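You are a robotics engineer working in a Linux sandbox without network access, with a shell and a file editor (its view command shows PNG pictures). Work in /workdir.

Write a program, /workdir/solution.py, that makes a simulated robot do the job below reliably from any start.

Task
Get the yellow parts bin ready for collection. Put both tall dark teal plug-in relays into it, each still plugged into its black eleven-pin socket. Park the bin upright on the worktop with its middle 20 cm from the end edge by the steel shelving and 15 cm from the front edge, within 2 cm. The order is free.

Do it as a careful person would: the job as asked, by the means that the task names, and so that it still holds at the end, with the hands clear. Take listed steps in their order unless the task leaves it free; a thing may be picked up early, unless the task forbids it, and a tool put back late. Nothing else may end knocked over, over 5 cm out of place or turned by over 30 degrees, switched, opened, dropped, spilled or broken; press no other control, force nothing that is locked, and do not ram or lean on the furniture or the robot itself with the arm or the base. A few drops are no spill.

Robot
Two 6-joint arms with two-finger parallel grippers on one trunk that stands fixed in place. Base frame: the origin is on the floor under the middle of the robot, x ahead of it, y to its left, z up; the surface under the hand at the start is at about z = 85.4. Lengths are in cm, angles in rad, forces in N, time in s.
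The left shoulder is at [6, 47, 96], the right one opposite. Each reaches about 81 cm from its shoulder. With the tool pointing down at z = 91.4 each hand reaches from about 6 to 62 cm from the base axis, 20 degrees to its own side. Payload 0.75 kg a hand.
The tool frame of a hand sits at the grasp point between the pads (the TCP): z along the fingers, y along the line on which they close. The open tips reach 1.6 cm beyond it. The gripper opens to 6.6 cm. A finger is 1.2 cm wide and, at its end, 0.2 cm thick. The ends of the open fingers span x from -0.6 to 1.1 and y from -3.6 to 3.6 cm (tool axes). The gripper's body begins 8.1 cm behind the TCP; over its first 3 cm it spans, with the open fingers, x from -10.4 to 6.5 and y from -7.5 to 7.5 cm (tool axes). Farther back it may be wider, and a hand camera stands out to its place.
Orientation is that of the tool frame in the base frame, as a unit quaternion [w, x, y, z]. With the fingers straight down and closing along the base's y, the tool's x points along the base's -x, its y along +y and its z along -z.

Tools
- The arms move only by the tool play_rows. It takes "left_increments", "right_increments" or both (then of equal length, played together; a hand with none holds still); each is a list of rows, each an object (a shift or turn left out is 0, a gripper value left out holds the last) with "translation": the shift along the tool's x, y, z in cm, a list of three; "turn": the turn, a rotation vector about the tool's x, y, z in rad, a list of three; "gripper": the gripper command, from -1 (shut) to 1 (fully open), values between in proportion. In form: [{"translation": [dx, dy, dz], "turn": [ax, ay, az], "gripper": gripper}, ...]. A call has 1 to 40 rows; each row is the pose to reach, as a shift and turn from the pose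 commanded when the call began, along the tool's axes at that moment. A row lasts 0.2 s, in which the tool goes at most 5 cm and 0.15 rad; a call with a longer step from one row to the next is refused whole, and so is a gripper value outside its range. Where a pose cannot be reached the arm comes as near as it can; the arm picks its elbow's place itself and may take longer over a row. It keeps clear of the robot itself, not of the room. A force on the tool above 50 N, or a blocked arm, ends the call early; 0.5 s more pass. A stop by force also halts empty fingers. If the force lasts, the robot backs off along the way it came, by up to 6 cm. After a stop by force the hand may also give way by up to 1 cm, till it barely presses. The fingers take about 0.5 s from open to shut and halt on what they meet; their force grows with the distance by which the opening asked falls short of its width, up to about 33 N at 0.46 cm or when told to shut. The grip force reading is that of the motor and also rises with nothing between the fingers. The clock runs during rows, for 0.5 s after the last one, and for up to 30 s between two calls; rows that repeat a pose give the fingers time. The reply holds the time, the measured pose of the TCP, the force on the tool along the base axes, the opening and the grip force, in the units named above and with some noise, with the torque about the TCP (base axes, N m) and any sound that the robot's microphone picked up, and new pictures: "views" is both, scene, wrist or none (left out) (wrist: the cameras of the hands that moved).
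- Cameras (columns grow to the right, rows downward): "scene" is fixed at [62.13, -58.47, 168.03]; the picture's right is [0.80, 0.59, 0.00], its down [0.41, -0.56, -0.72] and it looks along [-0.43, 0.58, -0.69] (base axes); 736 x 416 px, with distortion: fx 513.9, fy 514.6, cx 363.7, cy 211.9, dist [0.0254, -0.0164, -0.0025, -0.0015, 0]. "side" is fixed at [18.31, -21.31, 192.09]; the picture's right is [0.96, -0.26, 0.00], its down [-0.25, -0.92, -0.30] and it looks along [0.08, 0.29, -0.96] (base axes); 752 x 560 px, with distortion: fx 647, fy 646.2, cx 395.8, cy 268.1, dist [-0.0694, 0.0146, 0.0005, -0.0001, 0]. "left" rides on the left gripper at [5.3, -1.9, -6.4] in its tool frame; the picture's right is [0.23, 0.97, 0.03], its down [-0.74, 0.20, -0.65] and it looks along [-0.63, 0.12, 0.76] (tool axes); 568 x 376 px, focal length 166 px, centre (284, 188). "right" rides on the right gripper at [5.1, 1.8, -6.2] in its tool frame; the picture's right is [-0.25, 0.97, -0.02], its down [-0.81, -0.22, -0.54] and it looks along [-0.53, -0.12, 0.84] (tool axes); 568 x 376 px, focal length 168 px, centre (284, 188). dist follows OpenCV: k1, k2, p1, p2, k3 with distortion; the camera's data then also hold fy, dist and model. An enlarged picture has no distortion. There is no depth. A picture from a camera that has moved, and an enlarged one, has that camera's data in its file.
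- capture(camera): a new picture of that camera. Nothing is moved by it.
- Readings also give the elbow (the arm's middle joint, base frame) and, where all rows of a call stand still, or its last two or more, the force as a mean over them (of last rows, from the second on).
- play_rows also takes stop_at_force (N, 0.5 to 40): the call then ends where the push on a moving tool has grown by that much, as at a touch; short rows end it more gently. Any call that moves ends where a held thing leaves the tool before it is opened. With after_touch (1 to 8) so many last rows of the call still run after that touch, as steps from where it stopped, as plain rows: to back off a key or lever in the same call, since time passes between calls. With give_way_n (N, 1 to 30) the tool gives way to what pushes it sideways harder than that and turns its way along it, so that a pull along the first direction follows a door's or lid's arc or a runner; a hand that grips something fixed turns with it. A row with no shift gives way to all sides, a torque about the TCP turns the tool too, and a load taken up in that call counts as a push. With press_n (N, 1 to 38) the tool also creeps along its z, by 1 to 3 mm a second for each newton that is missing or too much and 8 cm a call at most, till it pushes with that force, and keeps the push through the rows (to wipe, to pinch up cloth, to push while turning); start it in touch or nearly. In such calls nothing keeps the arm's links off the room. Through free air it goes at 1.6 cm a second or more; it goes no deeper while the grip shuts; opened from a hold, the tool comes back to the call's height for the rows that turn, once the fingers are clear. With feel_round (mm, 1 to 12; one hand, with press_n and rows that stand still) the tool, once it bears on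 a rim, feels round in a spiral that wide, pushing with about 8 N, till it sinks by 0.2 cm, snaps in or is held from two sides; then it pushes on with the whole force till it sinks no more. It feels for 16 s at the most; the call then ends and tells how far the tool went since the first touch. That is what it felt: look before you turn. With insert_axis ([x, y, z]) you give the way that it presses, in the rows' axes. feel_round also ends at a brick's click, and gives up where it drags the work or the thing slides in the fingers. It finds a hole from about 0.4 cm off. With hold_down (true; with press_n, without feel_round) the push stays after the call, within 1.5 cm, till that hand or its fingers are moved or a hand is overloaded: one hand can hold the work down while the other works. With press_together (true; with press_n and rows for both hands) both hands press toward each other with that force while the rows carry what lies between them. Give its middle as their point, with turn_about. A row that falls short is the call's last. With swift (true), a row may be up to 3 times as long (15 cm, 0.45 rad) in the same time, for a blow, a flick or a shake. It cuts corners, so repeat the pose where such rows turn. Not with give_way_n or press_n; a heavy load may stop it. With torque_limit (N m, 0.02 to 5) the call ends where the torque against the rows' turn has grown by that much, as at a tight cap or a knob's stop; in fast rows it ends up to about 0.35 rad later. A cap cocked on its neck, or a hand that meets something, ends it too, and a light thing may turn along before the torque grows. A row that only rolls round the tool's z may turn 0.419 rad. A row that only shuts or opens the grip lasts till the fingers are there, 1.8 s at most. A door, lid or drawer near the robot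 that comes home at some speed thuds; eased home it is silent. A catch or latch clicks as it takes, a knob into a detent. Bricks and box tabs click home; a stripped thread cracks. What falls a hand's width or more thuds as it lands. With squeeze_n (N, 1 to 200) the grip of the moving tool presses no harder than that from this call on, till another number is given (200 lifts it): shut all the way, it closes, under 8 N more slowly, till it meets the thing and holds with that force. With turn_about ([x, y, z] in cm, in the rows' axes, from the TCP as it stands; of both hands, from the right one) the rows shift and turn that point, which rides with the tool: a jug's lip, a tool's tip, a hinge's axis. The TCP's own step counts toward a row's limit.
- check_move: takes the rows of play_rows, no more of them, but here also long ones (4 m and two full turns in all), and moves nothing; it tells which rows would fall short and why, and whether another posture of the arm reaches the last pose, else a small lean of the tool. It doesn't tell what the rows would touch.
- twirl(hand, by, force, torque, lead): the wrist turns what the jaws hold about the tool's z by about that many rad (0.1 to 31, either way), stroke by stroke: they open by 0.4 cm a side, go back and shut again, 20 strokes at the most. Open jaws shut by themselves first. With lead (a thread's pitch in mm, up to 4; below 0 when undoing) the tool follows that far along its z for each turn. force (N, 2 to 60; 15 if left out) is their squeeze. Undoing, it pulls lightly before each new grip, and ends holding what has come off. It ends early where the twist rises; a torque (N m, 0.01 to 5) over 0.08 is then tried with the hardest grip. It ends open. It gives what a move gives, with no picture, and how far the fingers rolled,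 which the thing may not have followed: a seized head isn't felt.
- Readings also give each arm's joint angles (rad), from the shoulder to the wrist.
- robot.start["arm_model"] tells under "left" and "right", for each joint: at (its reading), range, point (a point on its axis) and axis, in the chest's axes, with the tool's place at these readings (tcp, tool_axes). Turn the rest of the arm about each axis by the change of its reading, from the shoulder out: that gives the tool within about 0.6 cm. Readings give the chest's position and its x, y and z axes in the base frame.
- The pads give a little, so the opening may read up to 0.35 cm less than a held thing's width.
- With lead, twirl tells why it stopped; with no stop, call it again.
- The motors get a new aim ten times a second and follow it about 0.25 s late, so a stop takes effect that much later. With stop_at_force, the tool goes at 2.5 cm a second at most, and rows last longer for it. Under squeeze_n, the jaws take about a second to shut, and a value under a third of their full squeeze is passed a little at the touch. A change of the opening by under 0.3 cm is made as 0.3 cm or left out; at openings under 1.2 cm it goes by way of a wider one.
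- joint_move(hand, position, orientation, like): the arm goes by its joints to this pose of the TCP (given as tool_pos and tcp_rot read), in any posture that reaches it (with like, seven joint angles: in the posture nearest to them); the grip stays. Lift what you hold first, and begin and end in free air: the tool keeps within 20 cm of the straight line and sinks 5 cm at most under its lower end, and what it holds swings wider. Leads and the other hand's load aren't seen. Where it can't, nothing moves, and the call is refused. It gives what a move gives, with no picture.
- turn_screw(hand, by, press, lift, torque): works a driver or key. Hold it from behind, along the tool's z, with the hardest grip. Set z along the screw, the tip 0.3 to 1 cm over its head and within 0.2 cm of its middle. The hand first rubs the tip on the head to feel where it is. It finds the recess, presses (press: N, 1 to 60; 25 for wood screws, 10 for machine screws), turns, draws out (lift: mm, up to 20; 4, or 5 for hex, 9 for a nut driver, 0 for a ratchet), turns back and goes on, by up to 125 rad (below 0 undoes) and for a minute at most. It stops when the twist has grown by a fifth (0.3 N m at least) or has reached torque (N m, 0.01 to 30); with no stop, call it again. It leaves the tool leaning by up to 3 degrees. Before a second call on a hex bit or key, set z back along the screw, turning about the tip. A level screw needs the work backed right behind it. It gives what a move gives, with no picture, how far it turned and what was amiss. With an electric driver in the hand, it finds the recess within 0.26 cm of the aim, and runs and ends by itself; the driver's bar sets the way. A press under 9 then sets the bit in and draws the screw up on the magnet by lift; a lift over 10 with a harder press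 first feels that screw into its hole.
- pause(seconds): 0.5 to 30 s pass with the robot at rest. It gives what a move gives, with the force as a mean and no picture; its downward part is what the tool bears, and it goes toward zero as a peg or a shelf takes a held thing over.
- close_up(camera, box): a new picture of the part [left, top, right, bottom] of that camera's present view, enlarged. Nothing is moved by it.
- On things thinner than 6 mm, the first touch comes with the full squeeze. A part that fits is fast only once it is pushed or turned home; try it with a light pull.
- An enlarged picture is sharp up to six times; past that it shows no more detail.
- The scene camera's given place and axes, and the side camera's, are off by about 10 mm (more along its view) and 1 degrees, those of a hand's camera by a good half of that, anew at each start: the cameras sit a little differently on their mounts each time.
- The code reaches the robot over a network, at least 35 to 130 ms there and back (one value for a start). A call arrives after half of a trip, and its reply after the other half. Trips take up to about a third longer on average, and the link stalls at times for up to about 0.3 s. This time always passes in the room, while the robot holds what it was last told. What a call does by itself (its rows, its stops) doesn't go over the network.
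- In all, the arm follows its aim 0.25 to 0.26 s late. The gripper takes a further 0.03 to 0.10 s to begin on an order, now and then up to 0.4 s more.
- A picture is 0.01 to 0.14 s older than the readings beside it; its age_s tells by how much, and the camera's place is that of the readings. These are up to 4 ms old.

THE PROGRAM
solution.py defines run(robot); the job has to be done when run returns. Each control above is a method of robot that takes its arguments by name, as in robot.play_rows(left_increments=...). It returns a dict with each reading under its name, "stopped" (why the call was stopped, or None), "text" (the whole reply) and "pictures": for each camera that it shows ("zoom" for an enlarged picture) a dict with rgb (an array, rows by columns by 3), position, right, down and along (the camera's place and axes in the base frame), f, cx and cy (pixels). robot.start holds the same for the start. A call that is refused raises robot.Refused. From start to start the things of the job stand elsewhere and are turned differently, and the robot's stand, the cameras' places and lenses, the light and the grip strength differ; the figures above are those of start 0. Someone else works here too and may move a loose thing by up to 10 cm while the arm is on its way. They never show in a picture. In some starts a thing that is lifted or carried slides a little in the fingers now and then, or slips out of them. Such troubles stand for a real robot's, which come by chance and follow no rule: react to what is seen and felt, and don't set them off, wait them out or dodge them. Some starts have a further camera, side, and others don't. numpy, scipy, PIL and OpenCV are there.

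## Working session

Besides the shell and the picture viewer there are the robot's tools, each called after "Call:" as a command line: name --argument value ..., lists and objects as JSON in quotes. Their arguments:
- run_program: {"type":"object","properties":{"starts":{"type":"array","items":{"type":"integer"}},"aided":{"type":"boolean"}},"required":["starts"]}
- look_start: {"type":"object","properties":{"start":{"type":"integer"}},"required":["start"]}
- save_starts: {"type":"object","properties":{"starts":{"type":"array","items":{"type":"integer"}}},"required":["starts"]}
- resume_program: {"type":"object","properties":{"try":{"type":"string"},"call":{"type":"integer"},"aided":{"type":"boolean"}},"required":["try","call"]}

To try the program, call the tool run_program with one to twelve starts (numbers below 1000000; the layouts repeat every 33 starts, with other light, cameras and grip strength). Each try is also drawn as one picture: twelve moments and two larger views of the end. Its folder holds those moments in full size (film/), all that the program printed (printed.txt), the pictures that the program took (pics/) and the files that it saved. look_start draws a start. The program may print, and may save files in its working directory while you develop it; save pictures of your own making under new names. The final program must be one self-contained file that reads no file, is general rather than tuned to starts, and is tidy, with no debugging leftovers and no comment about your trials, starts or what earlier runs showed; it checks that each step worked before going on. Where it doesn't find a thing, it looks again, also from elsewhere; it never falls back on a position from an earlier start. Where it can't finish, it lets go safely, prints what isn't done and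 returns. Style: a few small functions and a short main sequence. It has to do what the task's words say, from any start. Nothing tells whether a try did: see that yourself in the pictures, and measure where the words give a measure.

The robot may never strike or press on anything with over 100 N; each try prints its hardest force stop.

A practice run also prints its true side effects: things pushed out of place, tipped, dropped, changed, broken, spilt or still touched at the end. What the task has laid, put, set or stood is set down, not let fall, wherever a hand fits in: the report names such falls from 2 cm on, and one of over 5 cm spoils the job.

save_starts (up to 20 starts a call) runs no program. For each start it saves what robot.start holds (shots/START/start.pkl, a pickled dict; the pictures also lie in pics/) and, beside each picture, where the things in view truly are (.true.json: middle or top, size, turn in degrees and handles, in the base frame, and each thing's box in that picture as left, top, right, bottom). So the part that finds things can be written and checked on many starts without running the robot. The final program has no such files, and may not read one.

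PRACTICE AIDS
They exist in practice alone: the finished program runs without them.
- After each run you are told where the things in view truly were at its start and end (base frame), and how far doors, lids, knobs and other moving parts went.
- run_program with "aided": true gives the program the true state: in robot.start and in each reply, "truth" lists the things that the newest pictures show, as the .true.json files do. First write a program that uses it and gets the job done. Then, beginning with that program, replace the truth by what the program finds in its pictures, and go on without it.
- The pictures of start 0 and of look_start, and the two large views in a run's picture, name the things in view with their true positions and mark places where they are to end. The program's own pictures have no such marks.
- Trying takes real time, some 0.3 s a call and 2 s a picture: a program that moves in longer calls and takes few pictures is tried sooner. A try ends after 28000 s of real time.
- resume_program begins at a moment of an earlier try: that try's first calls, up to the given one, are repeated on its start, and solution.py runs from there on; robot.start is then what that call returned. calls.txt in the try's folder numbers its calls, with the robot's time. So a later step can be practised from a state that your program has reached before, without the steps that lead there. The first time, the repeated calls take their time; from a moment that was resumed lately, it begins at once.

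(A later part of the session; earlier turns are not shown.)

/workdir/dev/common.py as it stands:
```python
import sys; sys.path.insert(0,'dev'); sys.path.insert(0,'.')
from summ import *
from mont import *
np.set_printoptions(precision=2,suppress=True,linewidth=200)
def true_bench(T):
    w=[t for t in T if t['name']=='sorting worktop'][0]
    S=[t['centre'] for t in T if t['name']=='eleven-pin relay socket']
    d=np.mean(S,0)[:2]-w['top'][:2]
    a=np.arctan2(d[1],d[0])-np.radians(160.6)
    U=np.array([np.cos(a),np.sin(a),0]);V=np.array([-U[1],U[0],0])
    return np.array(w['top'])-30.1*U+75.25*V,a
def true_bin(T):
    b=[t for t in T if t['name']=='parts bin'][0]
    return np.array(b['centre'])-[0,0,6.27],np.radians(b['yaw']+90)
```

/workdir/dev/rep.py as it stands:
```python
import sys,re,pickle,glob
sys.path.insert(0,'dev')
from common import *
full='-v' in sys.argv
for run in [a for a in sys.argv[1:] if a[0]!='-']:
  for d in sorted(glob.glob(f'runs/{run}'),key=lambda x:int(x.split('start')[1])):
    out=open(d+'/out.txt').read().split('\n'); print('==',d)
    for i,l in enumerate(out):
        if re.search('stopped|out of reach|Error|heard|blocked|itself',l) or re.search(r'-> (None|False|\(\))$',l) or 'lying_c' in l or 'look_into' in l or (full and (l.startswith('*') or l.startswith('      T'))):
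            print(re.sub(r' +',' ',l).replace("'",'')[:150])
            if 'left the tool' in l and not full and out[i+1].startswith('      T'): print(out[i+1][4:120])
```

Call:
run_program --starts '[0,2,4,9,11]' --aided true

```text
start 0: the program ran to its end; ended at 271 s after 157 calls; force stops 0; side effects: none; picture: runs/009_start0/film.png
truly, at the start (base frame, cm): eleven-pin relay socket middle [32.4, -17.2, 86.6], turned -87.0 degrees; parts bin middle [35.7, 9.4, 91.7], turned -87.0 degrees; eleven-pin relay socket middle [32.6, -21.4, 86.6], turned -87.0 degrees; sorting worktop top [55.4, -26.0, 85.4], turned -87.0 degrees; 0.1-30 s delay dial middle [39.5, -37.9, 98.0], turned to 0.0 degrees (shut -135.0, open 135.0); timer release catch middle [37.4, -38.2, 94.6], turned to -0.0 degrees (shut 0.0, open 16.0); pneumatic timer middle [39.5, -37.9, 95.1], turned -82.0 degrees; 10-180 s delay dial middle [30.5, -39.7, 90.7], turned to -0.0 degrees (shut -135.0, open 135.0); label flap middle [38.4, -55.8, 91.4], turned to -0.0 degrees (shut 0.0, open 100.0); auxiliary contact block middle [30.8, -46.8, 87.3], turned -86.0 degrees; pneumatic timer middle [30.5, -39.7, 87.9], turned -89.0 degrees; auxiliary contact block middle [31.3, -54.3, 87.3], turned -96.0 degrees; safety transformer middle [40.0, -48.1, 88.5], turned -88.0 degrees; timer release catch middle [28.4, -39.7, 87.3], turned to -0.0 degrees (shut 0.0, open 16.0); contact block catch middle [28.8, -46.9, 86.2], turned to -0.0 degrees (shut 0.0, open 16.0); control relay middle [39.4, -38.0, 89.1], turned -82.0 degrees
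truly, at the end (base frame, cm): eleven-pin relay socket middle [41.9, 29.4, 87.0], turned 5.0 degrees; parts bin middle [37.1, 29.1, 91.7], turned -87.0 degrees; eleven-pin relay socket middle [32.8, 29.3, 87.0], turned 5.0 degrees; sorting worktop top [55.4, -26.0, 85.4], turned -87.0 degrees; 0.1-30 s delay dial middle [39.5, -37.9, 98.0], turned to 0.0 degrees (shut -135.0, open 135.0); timer release catch middle [37.4, -38.2, 94.6], turned to -0.0 degrees (shut 0.0, open 16.0); pneumatic timer middle [39.5, -37.9, 95.1], turned -82.0 degrees; 10-180 s delay dial middle [30.5, -39.7, 90.7], turned to -0.0 degrees (shut -135.0, open 135.0); overload relay middle [32.8, -28.7, 88.7], turned -86.0 degrees; pneumatic timer middle [30.5, -39.7, 87.9], turned -89.0 degrees; timer release catch middle [28.4, -39.7, 87.3], turned to -0.0 degrees (shut 0.0, open 16.0); relay test button middle [33.3, 29.4, 94.1], slid to -0.0 (shut 0.0, open 0.2); overload relay middle [40.0, -27.5, 88.7], turned -84.0 degrees; control relay middle [39.4, -38.0, 89.1], turned -82.0 degrees; teal plug-in relay middle [32.8, 29.3, 90.4], turned 4.0 degrees; auxiliary contact block middle [30.8, -46.8, 87.3], turned -86.0 degrees
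truly, parts that move: 0.1-30 s delay dial turns from -135 (shut) to 135 (open) degrees: 0 at the start, 0 to 0 on the way, 0 at the end; timer release catch turns from 0 (shut) to 16 (open) degrees: -0 at the start, -0 to -0 on the way, -0 at the end; 10-180 s delay dial turns from -135 (shut) to 135 (open) degrees: -0 at the start, -0 to -0 on the way, -0 at the end; label flap turns from 0 (shut) to 100 (open) degrees: -0 at the start, -0 to -0 on the way, -0 at the end; timer release catch turns from 0 (shut) to 16 (open) degrees: -0 at the start, -0 to -0 on the way, -0 at the end; contact block catch turns from 0 (shut) to 16 (open) degrees: -0 at the start, -0 to -0 on the way, -0 at the end; relay test button slides from 0 (shut) to 2 (open) mm: -0 at the start, -0 to -0 on the way, -0 at the end; relay armature slides from 0 (shut) to 2 (open) mm: -0 at the start, -0 to -0 on the way, -0 at the end

start 2: the program ran to its end; ended at 297 s after 192 calls; force stops 0; side effects: none; picture: runs/009_start2/film.png
truly, at the start (base frame, cm): eleven-pin relay socket middle [35.1, -24.3, 87.1], turned -96.0 degrees; parts bin middle [39.6, 9.4, 92.2], turned -96.0 degrees; eleven-pin relay socket middle [34.6, -28.4, 87.1], turned -96.0 degrees; sorting worktop top [56.4, -36.5, 85.9], turned -96.0 degrees; relay test button middle [35.1, -24.8, 94.2], slid to -0.0 (shut 0.0, open 0.2); relay test button middle [34.6, -28.9, 94.2], slid to -0.0 (shut 0.0, open 0.2); teal plug-in relay middle [35.1, -24.3, 90.5], turned -96.0 degrees; eight-pin relay socket middle [35.2, -19.3, 87.1], turned -92.0 degrees; teal plug-in relay middle [34.6, -28.4, 90.5], turned -96.0 degrees; miniature relay middle [45.1, -16.1, 87.0], turned -102.0 degrees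; miniature relay middle [44.4, -19.2, 87.0], turned -96.0 degrees; relay armature middle [42.7, -22.9, 87.5], slid to -0.0 (shut 0.0, open 0.2); eight-pin relay middle [45.3, -23.2, 87.7], turned -96.0 degrees; relay armature middle [42.9, -26.6, 87.5], slid to -0.0 (shut 0.0, open 0.2); eleven-pin relay middle [45.5, -26.8, 87.7], turned -94.0 degrees; overload relay middle [33.7, -35.6, 89.2], turned -95.0 degrees
truly, at the end (base frame, cm): eleven-pin relay socket middle [37.9, 2.5, 87.1], turned -95.0 degrees; parts bin middle [47.3, 20.6, 92.2], turned -97.0 degrees; eleven-pin relay socket middle [34.6, -28.5, 87.1], turned -96.0 degrees; sorting worktop top [56.4, -36.5, 85.9], turned -96.0 degrees; relay test button middle [34.6, -29.0, 94.2], slid to -0.0 (shut 0.0, open 0.2); teal plug-in relay middle [34.6, -28.5, 90.5], turned -96.0 degrees; 0.1-30 s delay dial middle [38.9, -45.8, 98.5], turned to 0.0 degrees (shut -135.0, open 135.0); overload relay middle [33.7, -35.6, 89.2], turned -95.0 degrees; 10-180 s delay dial middle [30.3, -44.4, 91.3], turned to -0.0 degrees (shut -135.0, open 135.0); timer release catch middle [36.8, -45.8, 95.1], turned to -0.0 degrees (shut 0.0, open 16.0); pneumatic timer middle [38.9, -45.8, 95.6], turned -91.0 degrees; pneumatic timer middle [30.3, -44.4, 88.4], turned -68.0 degrees; timer release catch middle [28.3, -45.1, 87.8], turned to -0.0 degrees (shut 0.0, open 16.0); overload relay middle [41.0, -35.7, 89.2], turned -93.0 degrees; eight-pin relay socket middle [35.2, -19.3, 87.1], turned -92.0 degrees; relay test button middle [37.8, 2.0, 94.2], slid to -0.0 (shut 0.0, open 0.2)
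truly, parts that move: relay test button slides from 0 (shut) to 2 (open) mm: -0 at the start, -0 to -0 on the way, -0 at the end; relay armature slides from 0 (shut) to 2 (open) mm: -0 at the start, -0 to -0 on the way, -0 at the end; 0.1-30 s delay dial turns from -135 (shut) to 135 (open) degrees: 0 at the start, 0 to 0 on the way, 0 at the end; 10-180 s delay dial turns from -135 (shut) to 135 (open) degrees: -0 at the start, -0 to -0 on the way, -0 at the end; timer release catch turns from 0 (shut) to 16 (open) degrees: -0 at the start, -0 to -0 on the way, -0 at the end; overload stop button slides from 0 (shut) to 2 (open) mm: -0 at the start, -0 to -0 on the way, -0 at the end; overload reset button slides from 0 (shut) to 2 (open) mm: -0 at the start, -0 to -0 on the way, -0 at the end; timer release catch turns from 0 (shut) to 16 (open) degrees: -0 at the start, -0 to -0 on the way, -0 at the end
Not done: a relay is not in the bin.

start 4: the program ran to its end; ended at 277 s after 160 calls; force stops 0; side effects: none; picture: runs/009_start4/film.png
truly, at the start (base frame, cm): eleven-pin relay socket middle [30.3, -20.4, 87.1], turned -89.0 degrees; parts bin middle [52.7, 0.1, 92.2], turned -89.0 degrees; eleven-pin relay socket middle [30.3, -24.5, 87.1], turned -89.0 degrees; sorting worktop top [52.9, -29.8, 85.9], turned -89.0 degrees; relay test button middle [30.3, -20.9, 94.2], slid to -0.0 (shut 0.0, open 0.2); relay test button middle [30.3, -25.0, 94.2], slid to -0.0 (shut 0.0, open 0.2); teal plug-in relay middle [30.3, -20.4, 90.5], turned -89.0 degrees; teal plug-in relay middle [30.3, -24.5, 90.5], turned -89.0 degrees; eight-pin relay socket middle [29.7, -15.4, 87.1], turned -85.0 degrees; relay armature middle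 [37.6, -18.1, 87.4], slid to -0.0 (shut 0.0, open 0.2); miniature relay middle [38.8, -14.2, 87.0], turned -89.0 degrees; miniature relay middle [39.1, -11.0, 87.0], turned -95.0 degrees; eight-pin relay middle [40.2, -18.0, 87.6], turned -89.0 degrees; relay armature middle [38.3, -21.7, 87.4], slid to -0.0 (shut 0.0, open 0.2); eleven-pin relay middle [40.9, -21.6, 87.6], turned -87.0 degrees; relay armature middle [38.2, -25.5, 87.4], slid to -0.0 (shut 0.0, open 0.2)
truly, at the end (base frame, cm): eleven-pin relay socket middle [41.2, 24.8, 87.5], turned 1.0 degrees; parts bin middle [36.7, 25.4, 92.2], turned -89.0 degrees; eleven-pin relay socket middle [32.3, 25.5, 87.5], turned 0.0 degrees; 0.1-30 s delay dial middle [36.7, -41.3, 98.5], turned to 0.0 degrees (shut -135.0, open 135.0); timer release catch middle [34.6, -41.5, 95.0], turned to -0.0 degrees (shut 0.0, open 16.0); pneumatic timer middle [36.7, -41.3, 95.6], turned -84.0 degrees; 10-180 s delay dial middle [28.8, -41.9, 91.2], turned to -0.0 degrees (shut -135.0, open 135.0); overload relay middle [30.3, -31.8, 89.2], turned -88.0 degrees; pneumatic timer middle [28.8, -41.9, 88.4], turned -81.0 degrees; relay test button middle [32.8, 25.4, 94.6], slid to -0.0 (shut 0.0, open 0.2); overload relay middle [37.5, -30.9, 89.2], turned -86.0 degrees; timer release catch middle [26.7, -42.2, 87.8], turned to -0.0 degrees (shut 0.0, open 16.0); control relay middle [36.5, -41.3, 89.6], turned -84.0 degrees; teal plug-in relay middle [32.3, 25.4, 90.9], turned 1.0 degrees; relay armature middle [38.2, -25.5, 87.4], slid to -0.0 (shut 0.0, open 0.2); relay test button middle [41.7, 24.9, 94.6], slid to -0.0 (shut 0.0, open 0.2)
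truly, parts that move: relay test button slides from 0 (shut) to 2 (open) mm: -0 at the start, -0 to -0 on the way, -0 at the end; relay armature slides from 0 (shut) to 2 (open) mm: -0 at the start, -0 to -0 on the way, -0 at the end; 0.1-30 s delay dial turns from -135 (shut) to 135 (open) degrees: 0 at the start, 0 to 0 on the way, 0 at the end; timer release catch turns from 0 (shut) to 16 (open) degrees: -0 at the start, -0 to -0 on the way, -0 at the end; 10-180 s delay dial turns from -135 (shut) to 135 (open) degrees: -0 at the start, -0 to -0 on the way, -0 at the end; overload stop button slides from 0 (shut) to 2 (open) mm: -0 at the start, -0 to -0 on the way, -0 at the end; overload reset button slides from 0 (shut) to 2 (open) mm: -0 at the start, -0 to -0 on the way, -0 at the end; right screw box flap turns from 0 (shut) to 112 (open) degrees: 112 at the start, 112 to 112 on the way, 112 at the end

start 9: the program ran to its end; ended at 384 s after 216 calls; force stops 0; side effects: none; picture: runs/009_start9/film.png
truly, at the start (base frame, cm): eleven-pin relay socket middle [37.6, -17.4, 85.9], turned -84.0 degrees; parts bin middle [45.8, 13.8, 91.0], turned -84.0 degrees; eleven-pin relay socket middle [37.9, -21.5, 85.9], turned -84.0 degrees; sorting worktop top [61.0, -24.9, 84.7], turned -84.0 degrees; relay test button middle [37.6, -17.9, 93.0], slid to -0.0 (shut 0.0, open 0.2); relay test button middle [38.0, -22.0, 93.0], slid to -0.0 (shut 0.0, open 0.2); teal plug-in relay middle [37.6, -17.4, 89.3], turned -84.0 degrees; teal plug-in relay middle [37.9, -21.5, 89.3], turned -84.0 degrees; eight-pin relay socket middle [36.5, -12.5, 85.9], turned -80.0 degrees; relay armature middle [44.7, -14.5, 86.3], slid to -0.0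 (shut 0.0, open 0.2); overload relay middle [38.6, -28.8, 88.0], turned -83.0 degrees; miniature relay middle [45.6, -10.5, 85.8], turned -84.0 degrees; eight-pin relay middle [47.3, -14.2, 86.5], turned -84.0 degrees; miniature relay middle [45.6, -7.3, 85.8], turned -90.0 degrees; relay armature middle [45.7, -18.1, 86.3], slid to -0.0 (shut 0.0, open 0.2); eleven-pin relay middle [48.3, -17.7, 86.5], turned -82.0 degrees
truly, at the end (base frame, cm): eleven-pin relay socket middle [45.1, 29.1, 86.3], turned 6.0 degrees; parts bin middle [40.3, 29.2, 91.0], turned -84.0 degrees; eleven-pin relay socket middle [36.2, 28.4, 86.3], turned 5.0 degrees; 10-180 s delay dial middle [36.4, -36.9, 90.1], turned to -0.0 degrees (shut -135.0, open 135.0); 0.1-30 s delay dial middle [45.8, -37.7, 97.3], turned to 0.0 degrees (shut -135.0, open 135.0); timer release catch middle [43.7, -38.1, 93.9], turned to -0.0 degrees (shut 0.0, open 16.0); overload relay middle [38.6, -28.8, 88.0], turned -83.0 degrees; timer release catch middle [34.5, -36.2, 86.6], turned to -0.0 degrees (shut 0.0, open 16.0); pneumatic timer middle [36.4, -36.9, 87.2], turned -110.0 degrees; pneumatic timer middle [45.8, -37.7, 94.4], turned -79.0 degrees; relay test button middle [36.7, 28.4, 93.4], slid to -0.0 (shut 0.0, open 0.2); teal plug-in relay middle [36.2, 28.4, 89.7], turned 6.0 degrees; overload relay middle [45.7, -27.3, 88.0], turned -81.0 degrees; relay test button middle [45.6, 29.1, 93.4], slid to -0.0 (shut 0.0, open 0.2); control relay middle [45.6, -37.7, 88.4], turned -79.0 degrees; auxiliary contact block middle [38.2, -47.1, 86.6], turned -84.0 degrees
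truly, parts that move: relay test button slides from 0 (shut) to 2 (open) mm: -0 at the start, -0 to -0 on the way, -0 at the end; relay armature slides from 0 (shut) to 2 (open) mm: -0 at the start, -0 to -0 on the way, -0 at the end; 10-180 s delay dial turns from -135 (shut) to 135 (open) degrees: -0 at the start, -0 to -0 on the way, -0 at the end; 0.1-30 s delay dial turns from -135 (shut) to 135 (open) degrees: 0 at the start, 0 to 0 on the way, 0 at the end; timer release catch turns from 0 (shut) to 16 (open) degrees: -0 at the start, -0 to -0 on the way, -0 at the end; timer release catch turns from 0 (shut) to 16 (open) degrees: -0 at the start, -0 to -0 on the way, -0 at the end; right screw box flap turns from 0 (shut) to 112 (open) degrees: 112 at the start, 112 to 112 on the way, 112 at the end; left screw box flap turns from 0 (shut) to 104 (open) degrees: 104 at the start, 104 to 104 on the way, 104 at the end

start 11: the program ran to its end; ended at 277 s after 169 calls; force stops 0; side effects: none; picture: runs/009_start11/film.png
truly, at the start (base frame, cm): eleven-pin relay socket middle [31.1, -18.3, 86.4], turned -94.0 degrees; parts bin middle [42.1, 1.0, 91.4], turned -93.0 degrees; eleven-pin relay socket middle [30.7, -22.5, 86.4], turned -94.0 degrees; sorting worktop top [52.9, -29.6, 85.2], turned -93.0 degrees; relay test button middle [31.0, -18.8, 93.4], slid to -0.0 (shut 0.0, open 0.2); relay test button middle [30.7, -23.0, 93.4], slid to -0.0 (shut 0.0, open 0.2); teal plug-in relay middle [31.1, -18.3, 89.7], turned -94.0 degrees; teal plug-in relay middle [30.7, -22.5, 89.7], turned -94.0 degrees; eight-pin relay socket middle [30.9, -13.3, 86.4], turned -90.0 degrees; relay armature middle [38.5, -16.6, 86.7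], slid to -0.0 (shut 0.0, open 0.2); miniature relay middle [40.1, -12.9, 86.2], turned -93.0 degrees; eight-pin relay middle [41.2, -16.8, 86.9], turned -93.0 degrees; miniature relay middle [40.7, -9.7, 86.2], turned -99.0 degrees; relay armature middle [38.9, -20.3, 86.7], slid to -0.0 (shut 0.0, open 0.2); eleven-pin relay middle [41.6, -20.4, 86.9], turned -91.0 degrees; overload relay middle [30.1, -29.8, 88.5], turned -93.0 degrees
truly, at the end (base frame, cm): eleven-pin relay socket middle [44.6, 25.8, 86.8], turned -7.0 degrees; parts bin middle [40.6, 26.5, 91.4], turned -95.0 degrees; eleven-pin relay socket middle [36.1, 26.7, 86.8], turned -6.0 degrees; sorting worktop top [52.9, -29.6, 85.2], turned -93.0 degrees; 0.1-30 s delay dial middle [35.8, -39.7, 97.7], turned to 0.0 degrees (shut -135.0, open 135.0); timer release catch middle [33.7, -39.8, 94.3], turned to -0.0 degrees (shut 0.0, open 16.0); pneumatic timer middle [35.8, -39.7, 94.9], turned -88.0 degrees; 10-180 s delay dial middle [27.6, -38.9, 90.5], turned to -0.0 degrees (shut -135.0, open 135.0); overload relay middle [30.1, -29.8, 88.5], turned -93.0 degrees; overload stop button middle [37.7, -27.8, 91.8], slid to -0.0 (shut 0.0, open 0.2); pneumatic timer middle [27.6, -38.9, 87.6], turned -98.0 degrees; timer release catch middle [25.5, -38.6, 87.1], turned to -0.0 degrees (shut 0.0, open 16.0); overload relay middle [37.4, -29.4, 88.5], turned -90.0 degrees; relay test button middle [36.7, 26.6, 93.8], slid to -0.0 (shut 0.0, open 0.2); control relay middle [35.6, -39.7, 88.9], turned -88.0 degrees; contact block plunger middle [26.7, -49.0, 88.9], slid to -0.0 (shut 0.0, open 0.3)
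truly, parts that move: relay test button slides from 0 (shut) to 2 (open) mm: -0 at the start, -0 to -0 on the way, -0 at the end; relay armature slides from 0 (shut) to 2 (open) mm: -0 at the start, -0 to -0 on the way, -0 at the end; 0.1-30 s delay dial turns from -135 (shut) to 135 (open) degrees: 0 at the start, 0 to 0 on the way, 0 at the end; timer release catch turns from 0 (shut) to 16 (open) degrees: -0 at the start, -0 to -0 on the way, -0 at the end; 10-180 s delay dial turns from -135 (shut) to 135 (open) degrees: -0 at the start, -0 to -0 on the way, -0 at the end; timer release catch turns from 0 (shut) to 16 (open) degrees: -0 at the start, -0 to -0 on the way, -0 at the end; overload stop button slides from 0 (shut) to 2 (open) mm: -0 at the start, -0 to -0 on the way, -0 at the end; overload reset button slides from 0 (shut) to 2 (open) mm: -0 at the start, -0 to -0 on the way, -0 at the end
```

```bash
cd /workdir && python3 dev/rep.py '009_*' && python3 dev/rep.py -v 009_start2 | head -120
```

```text
== runs/009_start0
* camera_shift (left) -> None
* look_into_bin (left) -> (<37.3 29.6 85.3 1d>, 1.88, <41.9 29.7 89.3 1d>)
* see_relays (V64) -> ()
* see_relays (V65) -> ()
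* take_relay (left) -> None
* look_into_bin (left) -> (<37.3 29.7 85.3 1d>, 2.64, <41.9 29.8 89.3 1d>)
* lying_candidate (V73) -> (-0.00, <20.6 -19.2 88.5 -180d L>)
* lying_candidate (V76) -> (-0.00, <15.6 -11.2 88.5 -180d L>)
* see_relays (V80) -> ()
* see_relays (V81) -> ()
* take_relay (left) -> None
* look_into_bin (left) -> (<37.3 29.7 85.4 1d>, 2.24, <41.9 29.8 89.4 1d>)
* lying_candidate (V89) -> (0.00, <20.5 -19.2 88.5 -180d L>)
* lying_candidate (V92) -> (-0.00, <15.5 -11.2 88.5 -180d L>)
* look_into_bin (left) -> (<37.2 29.6 85.4 1d>, 16.28, <32.8 29.5 89.4 1d>)
* look_into_bin (left) -> (<37.2 29.6 85.5 1d>, 16.00, <32.8 29.6 89.5 1d>)
* look_into_bin (left) -> (<37.2 29.6 85.5 1d>, 26.40, <37.4 29.6 89.5 1d>)
== runs/009_start2
* look_into_bin (left) -> (<47.6 20.4 85.8 -8d>, 2.40, <52.1 19.8 89.8 -8d>)
 61 96.2 l [37.84, 2.36, 96.67] gap 6.57 0.1 Fz -9.6 stop_at_force stopped in row 5 (left hand): the force on the tool changed by as much as w
* take_relay (left) -> None
* look_into_bin (left) -> (<47.6 20.4 85.9 -8d>, 2.76, <52.2 19.7 89.9 -8d>)
* lying_candidate (V69) -> (0.17, <37.6 -13.8 89.0 50d L>)
* lying_candidate (V71) -> (0.12, <35.8 0.2 89.0 -100d L>)
 76 119.2 l [37.85, 2.27, 97.07] gap 6.57 0.1 Fz -8.7 stop_at_force stopped in row 5 (left hand): the force on the tool changed by as much as w
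* take_relay (left) -> None
* look_into_bin (left) -> (<47.6 20.4 85.9 -8d>, 2.72, <52.2 19.7 89.9 -8d>)
* lying_candidate (V84) -> (0.18, <37.8 -13.8 89.0 55d L>)
* lying_candidate (V86) -> (0.13, <35.8 0.2 89.0 -100d L>)
 91 142.2 l [37.89, 2.38, 97.07] gap 6.57 0.1 Fz -10.0 stop_at_force stopped in row 5 (left hand): the force on the tool changed by as much as w
* take_relay (left) -> None
* look_into_bin (left) -> (<47.6 20.3 85.9 -8d>, 2.80, <52.2 19.7 89.9 -8d>)
* lying_candidate (V99) -> (0.15, <37.8 -13.6 89.0 50d L>)
* lying_candidate (V101) -> (0.12, <35.8 0.2 89.0 -100d L>)
 106 165.0 l [37.84, 2.33, 97.08] gap 6.57 0.1 Fz -9.6 stop_at_force stopped in row 5 (left hand): the force on the tool changed by as much as w
* take_relay (left) -> None
* look_into_bin (left) -> (<47.6 20.3 86.0 -8d>, 2.60, <52.2 19.7 90.0 -8d>)
* lying_candidate (V114) -> (0.18, <37.8 -13.8 89.0 55d L>)
* lying_candidate (V116) -> (0.12, <35.8 0.4 89.0 -100d L>)
 121 188.1 l [37.85, 2.32, 97.14] gap 6.57 0.2 Fz -8.7 stop_at_force stopped in row 5 (left hand): the force on the tool changed by as much as w
* take_relay (left) -> None
* look_into_bin (left) -> (<47.6 20.3 86.0 -8d>, 2.64, <52.2 19.6 90.0 -8d>)
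* lying_candidate (V129) -> (0.14, <37.8 -13.5 89.0 50d L>)
* lying_candidate (V131) -> (0.11, <36.0 0.3 89.0 -100d L>)
 136 211.0 l [37.84, 2.3, 97.68] gap 6.57 0.1 Fz -9.2 stop_at_force stopped in row 4 (left hand): the force on the tool changed by as much as w
 137 212.2 l [37.83, 2.31, 97.64] gap 6.57 0.2 Fz -11.1 stop_at_force stopped in row 3 (left hand): the force on the tool changed by as much as w
 138 213.5 l [37.81, 2.29, 97.6] gap 6.57 0.0 Fz -10.1 stop_at_force stopped in row 4 (left hand): the force on the tool changed by as much as w
* take_relay (left) -> None
* look_into_bin (left) -> (<47.6 20.3 86.0 -8d>, 2.64, <52.2 19.6 90.0 -8d>)
* lying_candidate (V145) -> (0.17, <37.8 -13.7 89.0 55d L>)
* lying_candidate (V147) -> (0.12, <36.2 0.3 89.0 -90d L>)
 152 235.2 l [37.93, 2.34, 97.65] gap 6.57 0.0 Fz -9.9 stop_at_force stopped in row 4 (left hand): the force on the tool changed by as much as w
 153 236.7 l [37.92, 2.35, 97.48] gap 6.57 0.0 Fz -9.5 stop_at_force stopped in row 4 (left hand): the force on the tool changed by as much as w
 154 238.2 l [37.89, 2.39, 97.41] gap 6.57 0.2 Fz -10.5 stop_at_force stopped in row 4 (left hand): the force on the tool changed by as much as w
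* take_relay (left) -> None
* look_into_bin (left) -> (<47.6 20.3 86.0 -8d>, 2.76, <52.2 19.6 90.0 -8d>)
* lying_candidate (V161) -> (0.14, <38.1 -13.7 89.0 50d L>)
* lying_candidate (V163) -> (0.12, <35.9 0.3 89.0 -100d L>)
 168 260.5 l [37.89, 2.27, 97.52] gap 6.57 0.1 Fz -9.1 stop_at_force stopped in row 4 (left hand): the force on the tool changed by as much as w
 169 261.8 l [37.85, 2.28, 97.45] gap 6.57 0.0 Fz -10.1 stop_at_force stopped in row 3 (left hand): the force on the tool changed by as much as w
 170 263.1 l [37.88, 2.27, 97.14] gap 6.57 0.1 Fz -10.8 stop_at_force stopped in row 3 (left hand): the force on the tool changed by as much as w
* take_relay (left) -> None
* look_into_bin (left) -> (<47.7 20.2 86.1 -8d>, 2.80, <52.2 19.6 90.1 -8d>)
* lying_candidate (V178) -> (0.15, <37.8 -13.6 89.0 50d L>)
* lying_candidate (V180) -> (0.13, <35.8 0.2 89.0 -100d L>)
 185 286.0 l [37.91, 2.29, 98.6] gap 6.57 0.1 Fz -10.8 stop_at_force stopped in row 4 (left hand): the force on the tool changed by as much as w
 186 287.4 l [37.89, 2.37, 98.42] gap 6.57 0.0 Fz -10.7 stop_at_force stopped in row 4 (left hand): the force on the tool changed by as much as w
 187 289.0 l [37.86, 2.28, 97.97] gap 6.57 0.0 Fz -9.3 stop_at_force stopped in row 5 (left hand): the force on the tool changed by as much as w
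* take_relay (left) -> None
* look_into_bin (left) -> (<47.7 20.2 86.1 -8d>, 2.48, <52.2 19.6 90.1 -8d>)
== runs/009_start4
* look_into_bin (left) -> (<36.9 25.1 85.9 -2d>, 4.64, <41.5 24.9 89.9 -2d>)
 84 133.3 l [32.29, -0.37, 94.8] gap 6.58 0.1 Fz -7.5 stop_at_force stopped in row 5 (left hand): the force on the tool changed by as much as w
* take_relay (left) -> None
* look_into_bin (left) -> (<36.9 25.1 86.0 -2d>, 4.44, <41.5 24.9 90.0 -2d>)
* lying_candidate (V93) -> (-0.00, <16.9 -20.9 89.2 -180d L>)
* lying_candidate (V96) -> (-0.00, <11.9 -12.8 89.2 -180d L>)
* look_into_bin (left) -> (<36.9 25.1 86.0 -2d>, 20.52, <32.5 25.2 90.0 -2d>)
* look_into_bin (left) -> (<36.7 25.1 86.1 -2d>, 19.72, <32.3 25.2 90.1 -2d>)
* look_into_bin (left) -> (<36.7 25.0 86.1 -2d>, 30.56, <30.3 25.3 90.1 -2d>)
== runs/009_start9
* look_into_bin (left) -> (<41.1 28.1 84.6 5d>, 2.76, <45.6 28.5 88.6 5d>)
 63 97.6 l [34.25, -1.32, 94.69] gap 6.57 0.0 Fz -7.6 stop_at_force stopped in row 5 (left hand): the force on the tool changed by as much as w
* take_relay (left) -> None
* look_into_bin (left) -> (<40.9 28.1 84.6 5d>, 2.44, <45.5 28.5 88.6 5d>)
* lying_candidate (V72) -> (0.26, <39.2 -20.4 87.8 -60d L>)
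* lying_candidate (V75) -> (-0.00, <12.9 -12.6 87.8 -180d L>)
 80 131.4 l [34.55, -1.82, 90.85] gap 6.57 0.1 Fz 2.2 stop_at_force stopped in row 13 (left hand): the force on the tool changed by as much as 
* look_into_bin (left) -> (<40.9 28.1 84.6 5d>, 16.64, <36.5 27.7 88.6 5d>)
* look_into_bin (left) -> (<40.9 28.1 84.6 5d>, 16.60, <36.5 27.7 88.6 5d>)
 107 184.9 r [34.44, 0.88, 95.46] gap 3.38 27.0 Fz -9.6 stop_at_force stopped in row 4 (right hand): the force on the tool changed by as much as 
 108 186.0 r [34.4, 0.83, 94.92] gap 3.38 26.5 Fz -8.1 stop_at_force stopped in row 3 (right hand): the force on the tool changed by as much as 
* carry (right) -> False
* lying_candidate (V120) -> (0.29, <45.9 -35.6 87.8 10d L>)
* lying_candidate (V122) -> (0.34, <40.3 -34.4 87.8 170d L>)
 143 248.9 l [34.46, -1.06, 92.43] gap 6.57 0.0 Fz -6.9 stop_at_force stopped in row 6 (left hand): the force on the tool changed by as much as w
* take_relay (left) -> None
* look_into_bin (left) -> (<40.9 28.1 84.6 5d>, 16.24, <36.5 27.7 88.6 5d>)
* lying_candidate (V152) -> (0.00, <17.9 -19.9 87.8 -180d L>)
* lying_candidate (V155) -> (0.00, <12.9 -11.9 87.8 -180d L>)
 160 280.5 l [34.17, -1.12, 96.82] gap 6.57 0.1 Fz -8.3 stop_at_force stopped in row 4 (left hand): the force on the tool changed by as much as w
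 161 281.8 l [34.14, -1.12, 96.41] gap 6.57 0.0 Fz -7.9 stop_at_force stopped in row 4 (left hand): the force on the tool changed by as much as w
 162 283.1 l [34.15, -1.14, 96.06] gap 6.57 0.0 Fz -8.1 stop_at_force stopped in row 3 (left hand): the force on the tool changed by as much as w
* take_relay (left) -> None
* look_into_bin (left) -> (<41.0 28.1 84.7 5d>, 15.96, <36.7 27.7 88.7 5d>)
* lying_candidate (V171) -> (-0.00, <18.2 -21.0 87.8 -180d L>)
* lying_candidate (V174) -> (-0.00, <13.2 -13.0 87.8 -180d L>)
 179 314.8 l [34.03, -1.21, 96.84] gap 6.57 0.1 Fz -0.5 stop_at_force stopped in row 5 (left hand): the force on the tool changed by as much as w
 180 315.9 l [34.03, -1.2, 97.15] gap 6.57 0.0 Fz -8.7 stop_at_force stopped in row 3 (left hand): the force on the tool changed by as much as w
 181 317.2 l [34.01, -1.2, 97.24] gap 6.57 0.1 Fz -8.6 stop_at_force stopped in row 3 (left hand): the force on the tool changed by as much as w
* take_relay (left) -> None
* look_into_bin (left) -> (<40.9 28.1 84.7 5d>, 16.60, <36.5 27.7 88.7 5d>)
* lying_candidate (V189) -> (0.00, <18.3 -21.3 87.8 -180d L>)
* lying_candidate (V192) -> (-0.00, <13.3 -13.3 87.8 -180d L>)
* look_into_bin (left) -> (<41.0 28.1 84.7 5d>, 28.96, <41.6 28.1 88.7 5d>)
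== runs/009_start11
 26 34.5 l [42.42, 9.27, 98.59] gap 6.6 0.0 Fz -5.5 stop_at_force stopped in row 5 (left hand): the force on the tool changed by as much as w
 40 51.9 l [42.08, 9.3, 102.01] gap 6.6 0.0 Fz -9.2 stop_at_force stopped in row 4 (left hand): the force on the tool changed by as much as w
 54 71.6 l [41.94, 9.1, 95.31] gap 6.6 0.1 Fz -1.0 stop_at_force stopped in row 12 (left hand): the force on the tool changed by as much as 
* look_into_bin (left) -> (<40.1 27.0 85.3 -6d>, 0.08, <44.7 26.5 89.3 -6d>)
 96 139.8 r [33.46, 1.33, 93.57] gap 3.38 32.8 Fz -7.6 stop_at_force stopped in row 4 (right hand): the force on the tool changed by as much as 
 97 141.1 r [33.34, 1.32, 93.01] gap 3.38 33.3 Fz -9.6 stop_at_force stopped in row 3 (right hand): the force on the tool changed by as much as 
* look_into_bin (left) -> (<40.1 26.9 85.3 -6d>, 13.04, <35.7 27.4 89.3 -6d>)
* look_into_bin (left) -> (<40.1 27.0 85.4 -6d>, 13.52, <35.7 27.4 89.4 -6d>)
 138 218.8 r [33.07, 1.16, 92.12] gap 3.38 33.0 Fz -2.4 stop_at_force stopped in row 2 (right hand): the force on the tool changed by as much as 
* look_into_bin (left) -> (<40.1 27.0 85.4 -6d>, 25.68, <39.3 27.1 89.4 -6d>)
== runs/009_start2
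 T (elev, [35.1, -24.3, 87.1], -96.0, 0) (part, [39.6, 9.4, 92.2], -96.0, 0) (elev, [34.6, -28.4, 87.1], -96.0, 0)
* camera_shift (left) -> [-0.07 0.18 -0.37]
* camera_shift (right) -> [-1.49 -1.18 0.84]
* survey (left) -> (<34.2 41.3 85.8 -5d>, <39.8 9.1 85.8 -6d>)
* see_bin (V20) -> <39.6 9.6 85.8 -7d>
* see_bin (V22) -> <39.4 9.5 85.8 -7d>
 T (part, [39.6, 9.7, 92.2], -96.0, 0)
 T (part, [39.4, 10.0, 92.7], -96.0, 2)
 T (part, [46.7, 20.7, 93.2], -96.0, 2)
 T (part, [47.3, 20.6, 93.1], -96.0, 2)
 T (part, [47.3, 20.6, 92.2], -97.0, 0)
* survey (left) -> (<34.4 41.4 85.7 -6d>, <47.5 20.2 85.7 -8d>)
* see_bin (V37) -> <47.6 20.4 85.8 -8d>
* look_into_bin (left) -> (<47.6 20.4 85.8 -8d>, 2.40, <52.1 19.8 89.8 -8d>)
* see_relays (V40) -> (<35.0 -23.0 92.4 83d>, <34.4 -27.0 92.2 83d>)
* find_relay (left) -> <35.0 -23.0 92.4 83d>
* hand_over_plan (left) -> (<37.5 2.9 92.4 84d>, 0.35)
* see_relays (V42) -> (<35.0 -23.6 92.6 82d>)
* see_relays (V44) -> (<35.1 -23.8 92.5 82d>)
* take_relay (right) -> True
 T (elev, [34.7, -24.8, 91.1], -96.0, 2) (elev, [34.6, -28.5, 87.1], -96.0, 0)
 T (elev, [37.9, 1.5, 91.5], -95.0, 2)
 T (elev, [37.9, 2.1, 89.0], -95.0, 1)
 T (elev, [37.9, 2.5, 87.1], -95.0, 0)
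* carry (right) -> True
* see_relays (V58) -> (<37.8 2.3 92.1 83d>)
* see_relays (V60) -> (<37.8 2.3 92.0 84d>)
 61 96.2 l [37.84, 2.36, 96.67] gap 6.57 0.1 Fz -9.6 stop_at_force stopped in row 5 (left hand): the force on the tool changed by as much as w
* take_relay (left) -> None
* see_bin (V67) -> <47.6 20.4 85.9 -8d>
* look_into_bin (left) -> (<47.6 20.4 85.9 -8d>, 2.76, <52.2 19.7 89.9 -8d>)
* lying_candidate (V69) -> (0.17, <37.6 -13.8 89.0 50d L>)
* see_relays (V69) -> (<37.9 2.2 92.3 84d>)
* lying_candidate (V71) -> (0.12, <35.8 0.2 89.0 -100d L>)
* see_relays (V71) -> (<37.9 2.3 92.4 84d>)
* find_relay (left) -> <37.9 2.3 92.4 84d>
* see_relays (V73) -> (<37.9 2.3 92.1 84d>)
* see_relays (V75) -> (<37.8 2.3 91.9 83d>)
 76 119.2 l [37.85, 2.27, 97.07] gap 6.57 0.1 Fz -8.7 stop_at_force stopped in row 5 (left hand): the force on the tool changed by as much as w
* take_relay (left) -> None
* see_bin (V82) -> <47.6 20.4 85.9 -8d>
* look_into_bin (left) -> (<47.6 20.4 85.9 -8d>, 2.72, <52.2 19.7 89.9 -8d>)
* lying_candidate (V84) -> (0.18, <37.8 -13.8 89.0 55d L>)
* see_relays (V84) -> (<37.9 2.2 92.4 84d>)
* lying_candidate (V86) -> (0.13, <35.8 0.2 89.0 -100d L>)
* see_relays (V86) -> (<37.9 2.3 92.3 84d>)
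* find_relay (left) -> <37.9 2.3 92.3 84d>
* see_relays (V88) -> (<37.9 2.3 92.1 83d>)
* see_relays (V90) -> (<37.9 2.3 92.1 84d>)
 91 142.2 l [37.89, 2.38, 97.07] gap 6.57 0.1 Fz -10.0 stop_at_force stopped in row 5 (left hand): the force on the tool changed by as much as w
* take_relay (left) -> None
* see_bin (V97) -> <47.6 20.3 85.9 -8d>
* look_into_bin (left) -> (<47.6 20.3 85.9 -8d>, 2.80, <52.2 19.7 89.9 -8d>)
* lying_candidate (V99) -> (0.15, <37.8 -13.6 89.0 50d L>)
* see_relays (V99) -> (<37.9 2.3 92.3 84d>)
* lying_candidate (V101) -> (0.12, <35.8 0.2 89.0 -100d L>)
* see_relays (V101) -> (<37.9 2.2 92.2 84d>)
* find_relay (left) -> <37.9 2.2 92.2 84d>
* see_relays (V103) -> (<37.9 2.3 92.1 84d>)
* see_relays (V105) -> (<37.8 2.3 92.0 83d>)
 106 165.0 l [37.84, 2.33, 97.08] gap 6.57 0.1 Fz -9.6 stop_at_force stopped in row 5 (left hand): the force on the tool changed by as much as w
* take_relay (left) -> None
* see_bin (V112) -> <47.6 20.3 86.0 -8d>
* look_into_bin (left) -> (<47.6 20.3 86.0 -8d>, 2.60, <52.2 19.7 90.0 -8d>)
* lying_candidate (V114) -> (0.18, <37.8 -13.8 89.0 55d L>)
* see_relays (V114) -> (<37.8 2.3 92.3 84d>)
* lying_candidate (V116) -> (0.12, <35.8 0.4 89.0 -100d L>)
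* see_relays (V116) -> (<37.9 2.3 92.3 84d>)
* find_relay (left) -> <37.9 2.3 92.3 84d>
* see_relays (V118) -> (<37.9 2.3 92.1 84d>)
* see_relays (V120) -> (<37.8 2.3 92.0 83d>)
 121 188.1 l [37.85, 2.32, 97.14] gap 6.57 0.2 Fz -8.7 stop_at_force stopped in row 5 (left hand): the force on the tool changed by as much as w
* take_relay (left) -> None
* see_bin (V127) -> <47.6 20.3 86.0 -8d>
* look_into_bin (left) -> (<47.6 20.3 86.0 -8d>, 2.64, <52.2 19.6 90.0 -8d>)
* lying_candidate (V129) -> (0.14, <37.8 -13.5 89.0 50d L>)
* see_relays (V129) -> (<37.9 2.2 92.3 84d>)
* lying_candidate (V131) -> (0.11, <36.0 0.3 89.0 -100d L>)
* see_relays (V131) -> (<37.9 2.3 92.4 84d>)
* find_relay (left) -> <37.9 2.3 92.4 84d>
* see_relays (V133) -> (<37.8 2.3 92.1 84d>)
* see_relays (V135) -> (<37.8 2.3 91.9 84d>)
 136 211.0 l [37.84, 2.3, 97.68] gap 6.57 0.1 Fz -9.2 stop_at_force stopped in row 4 (left hand): the force on the tool changed by as much as w
 137 212.2 l [37.83, 2.31, 97.64] gap 6.57 0.2 Fz -11.1 stop_at_force stopped in row 3 (left hand): the force on the tool changed by as much as w
 138 213.5 l [37.81, 2.29, 97.6] gap 6.57 0.0 Fz -10.1 stop_at_force stopped in row 4 (left hand): the force on the tool changed by as much as w
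* take_relay (left) -> None
* see_bin (V143) -> <47.6 20.3 86.0 -8d>
* look_into_bin (left) -> (<47.6 20.3 86.0 -8d>, 2.64, <52.2 19.6 90.0 -8d>)
* lying_candidate (V145) -> (0.17, <37.8 -13.7 89.0 55d L>)
* see_relays (V145) -> (<37.9 2.2 92.3 84d>)
* lying_candidate (V147) -> (0.12, <36.2 0.3 89.0 -90d L>)
* see_relays (V147) -> (<37.9 2.2 92.3 84d>)
* find_relay (left) -> <37.9 2.2 92.3 84d>
* see_relays (V149) -> (<37.8 2.3 92.1 83d>)
* see_relays (V151) -> (<37.8 2.3 92.0 84d>)
 152 235.2 l [37.93, 2.34, 97.65] gap 6.57 0.0 Fz -9.9 stop_at_force stopped in row 4 (left hand): the force on the tool changed by as much as w
 153 236.7 l [37.92, 2.35, 97.48] gap 6.57 0.0 Fz -9.5 stop_at_force stopped in row 4 (left hand): the force on the tool changed by as much as w
 154 238.2 l [37.89, 2.39, 97.41] gap 6.57 0.2 Fz -10.5 stop_at_force stopped in row 4 (left hand): the force on the tool changed by as much as w
* take_relay (left) -> None
* see_bin (V159) -> <47.6 20.3 86.0 -8d>
* look_into_bin (left) -> (<47.6 20.3 86.0 -8d>, 2.76, <52.2 19.6 90.0 -8d>)
* lying_candidate (V161) -> (0.14, <38.1 -13.7 89.0 50d L>)
* see_relays (V161) -> (<37.9 2.2 92.2 84d>)
* lying_candidate (V163) -> (0.12, <35.9 0.3 89.0 -100d L>)
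* see_relays (V163) -> (<37.9 2.2 92.3 84d>)
* find_relay (left) -> <37.9 2.2 92.3 84d>
* see_relays (V165) -> (<37.9 2.3 92.1 84d>)
* see_relays (V167) -> (<37.9 2.3 92.0 84d>)
 168 260.5 l [37.89, 2.27, 97.52] gap 6.57 0.1 Fz -9.1 stop_at_force stopped in row 4 (left hand): the force on the tool changed by as much as w
 169 261.8 l [37.85, 2.28, 97.45] gap 6.57 0.0 Fz -10.1 stop_at_force stopped in row 3 (left hand): the force on the tool changed by as much as w
 170 263.1 l [37.88, 2.27, 97.14] gap 6.57 0.1 Fz -10.8 stop_at_force stopped in row 3 (left hand): the force on the tool changed by as much as w
* take_relay (left) -> None
* see_bin (V176) -> <47.7 20.2 86.1 -8d>
* look_into_bin (left) -> (<47.7 20.2 86.1 -8d>, 2.80, <52.2 19.6 90.1 -8d>)
* lying_candidate (V178) -> (0.15, <37.8 -13.6 89.0 50d L>)
* see_relays (V178) -> (<37.9 2.2 92.2 84d>)
* lying_candidate (V180) -> (0.13, <35.8 0.2 89.0 -100d L>)
* see_relays (V180) -> (<37.9 2.3 92.3 84d>)
* find_relay (left) -> <37.9 2.3 92.3 84d>
```

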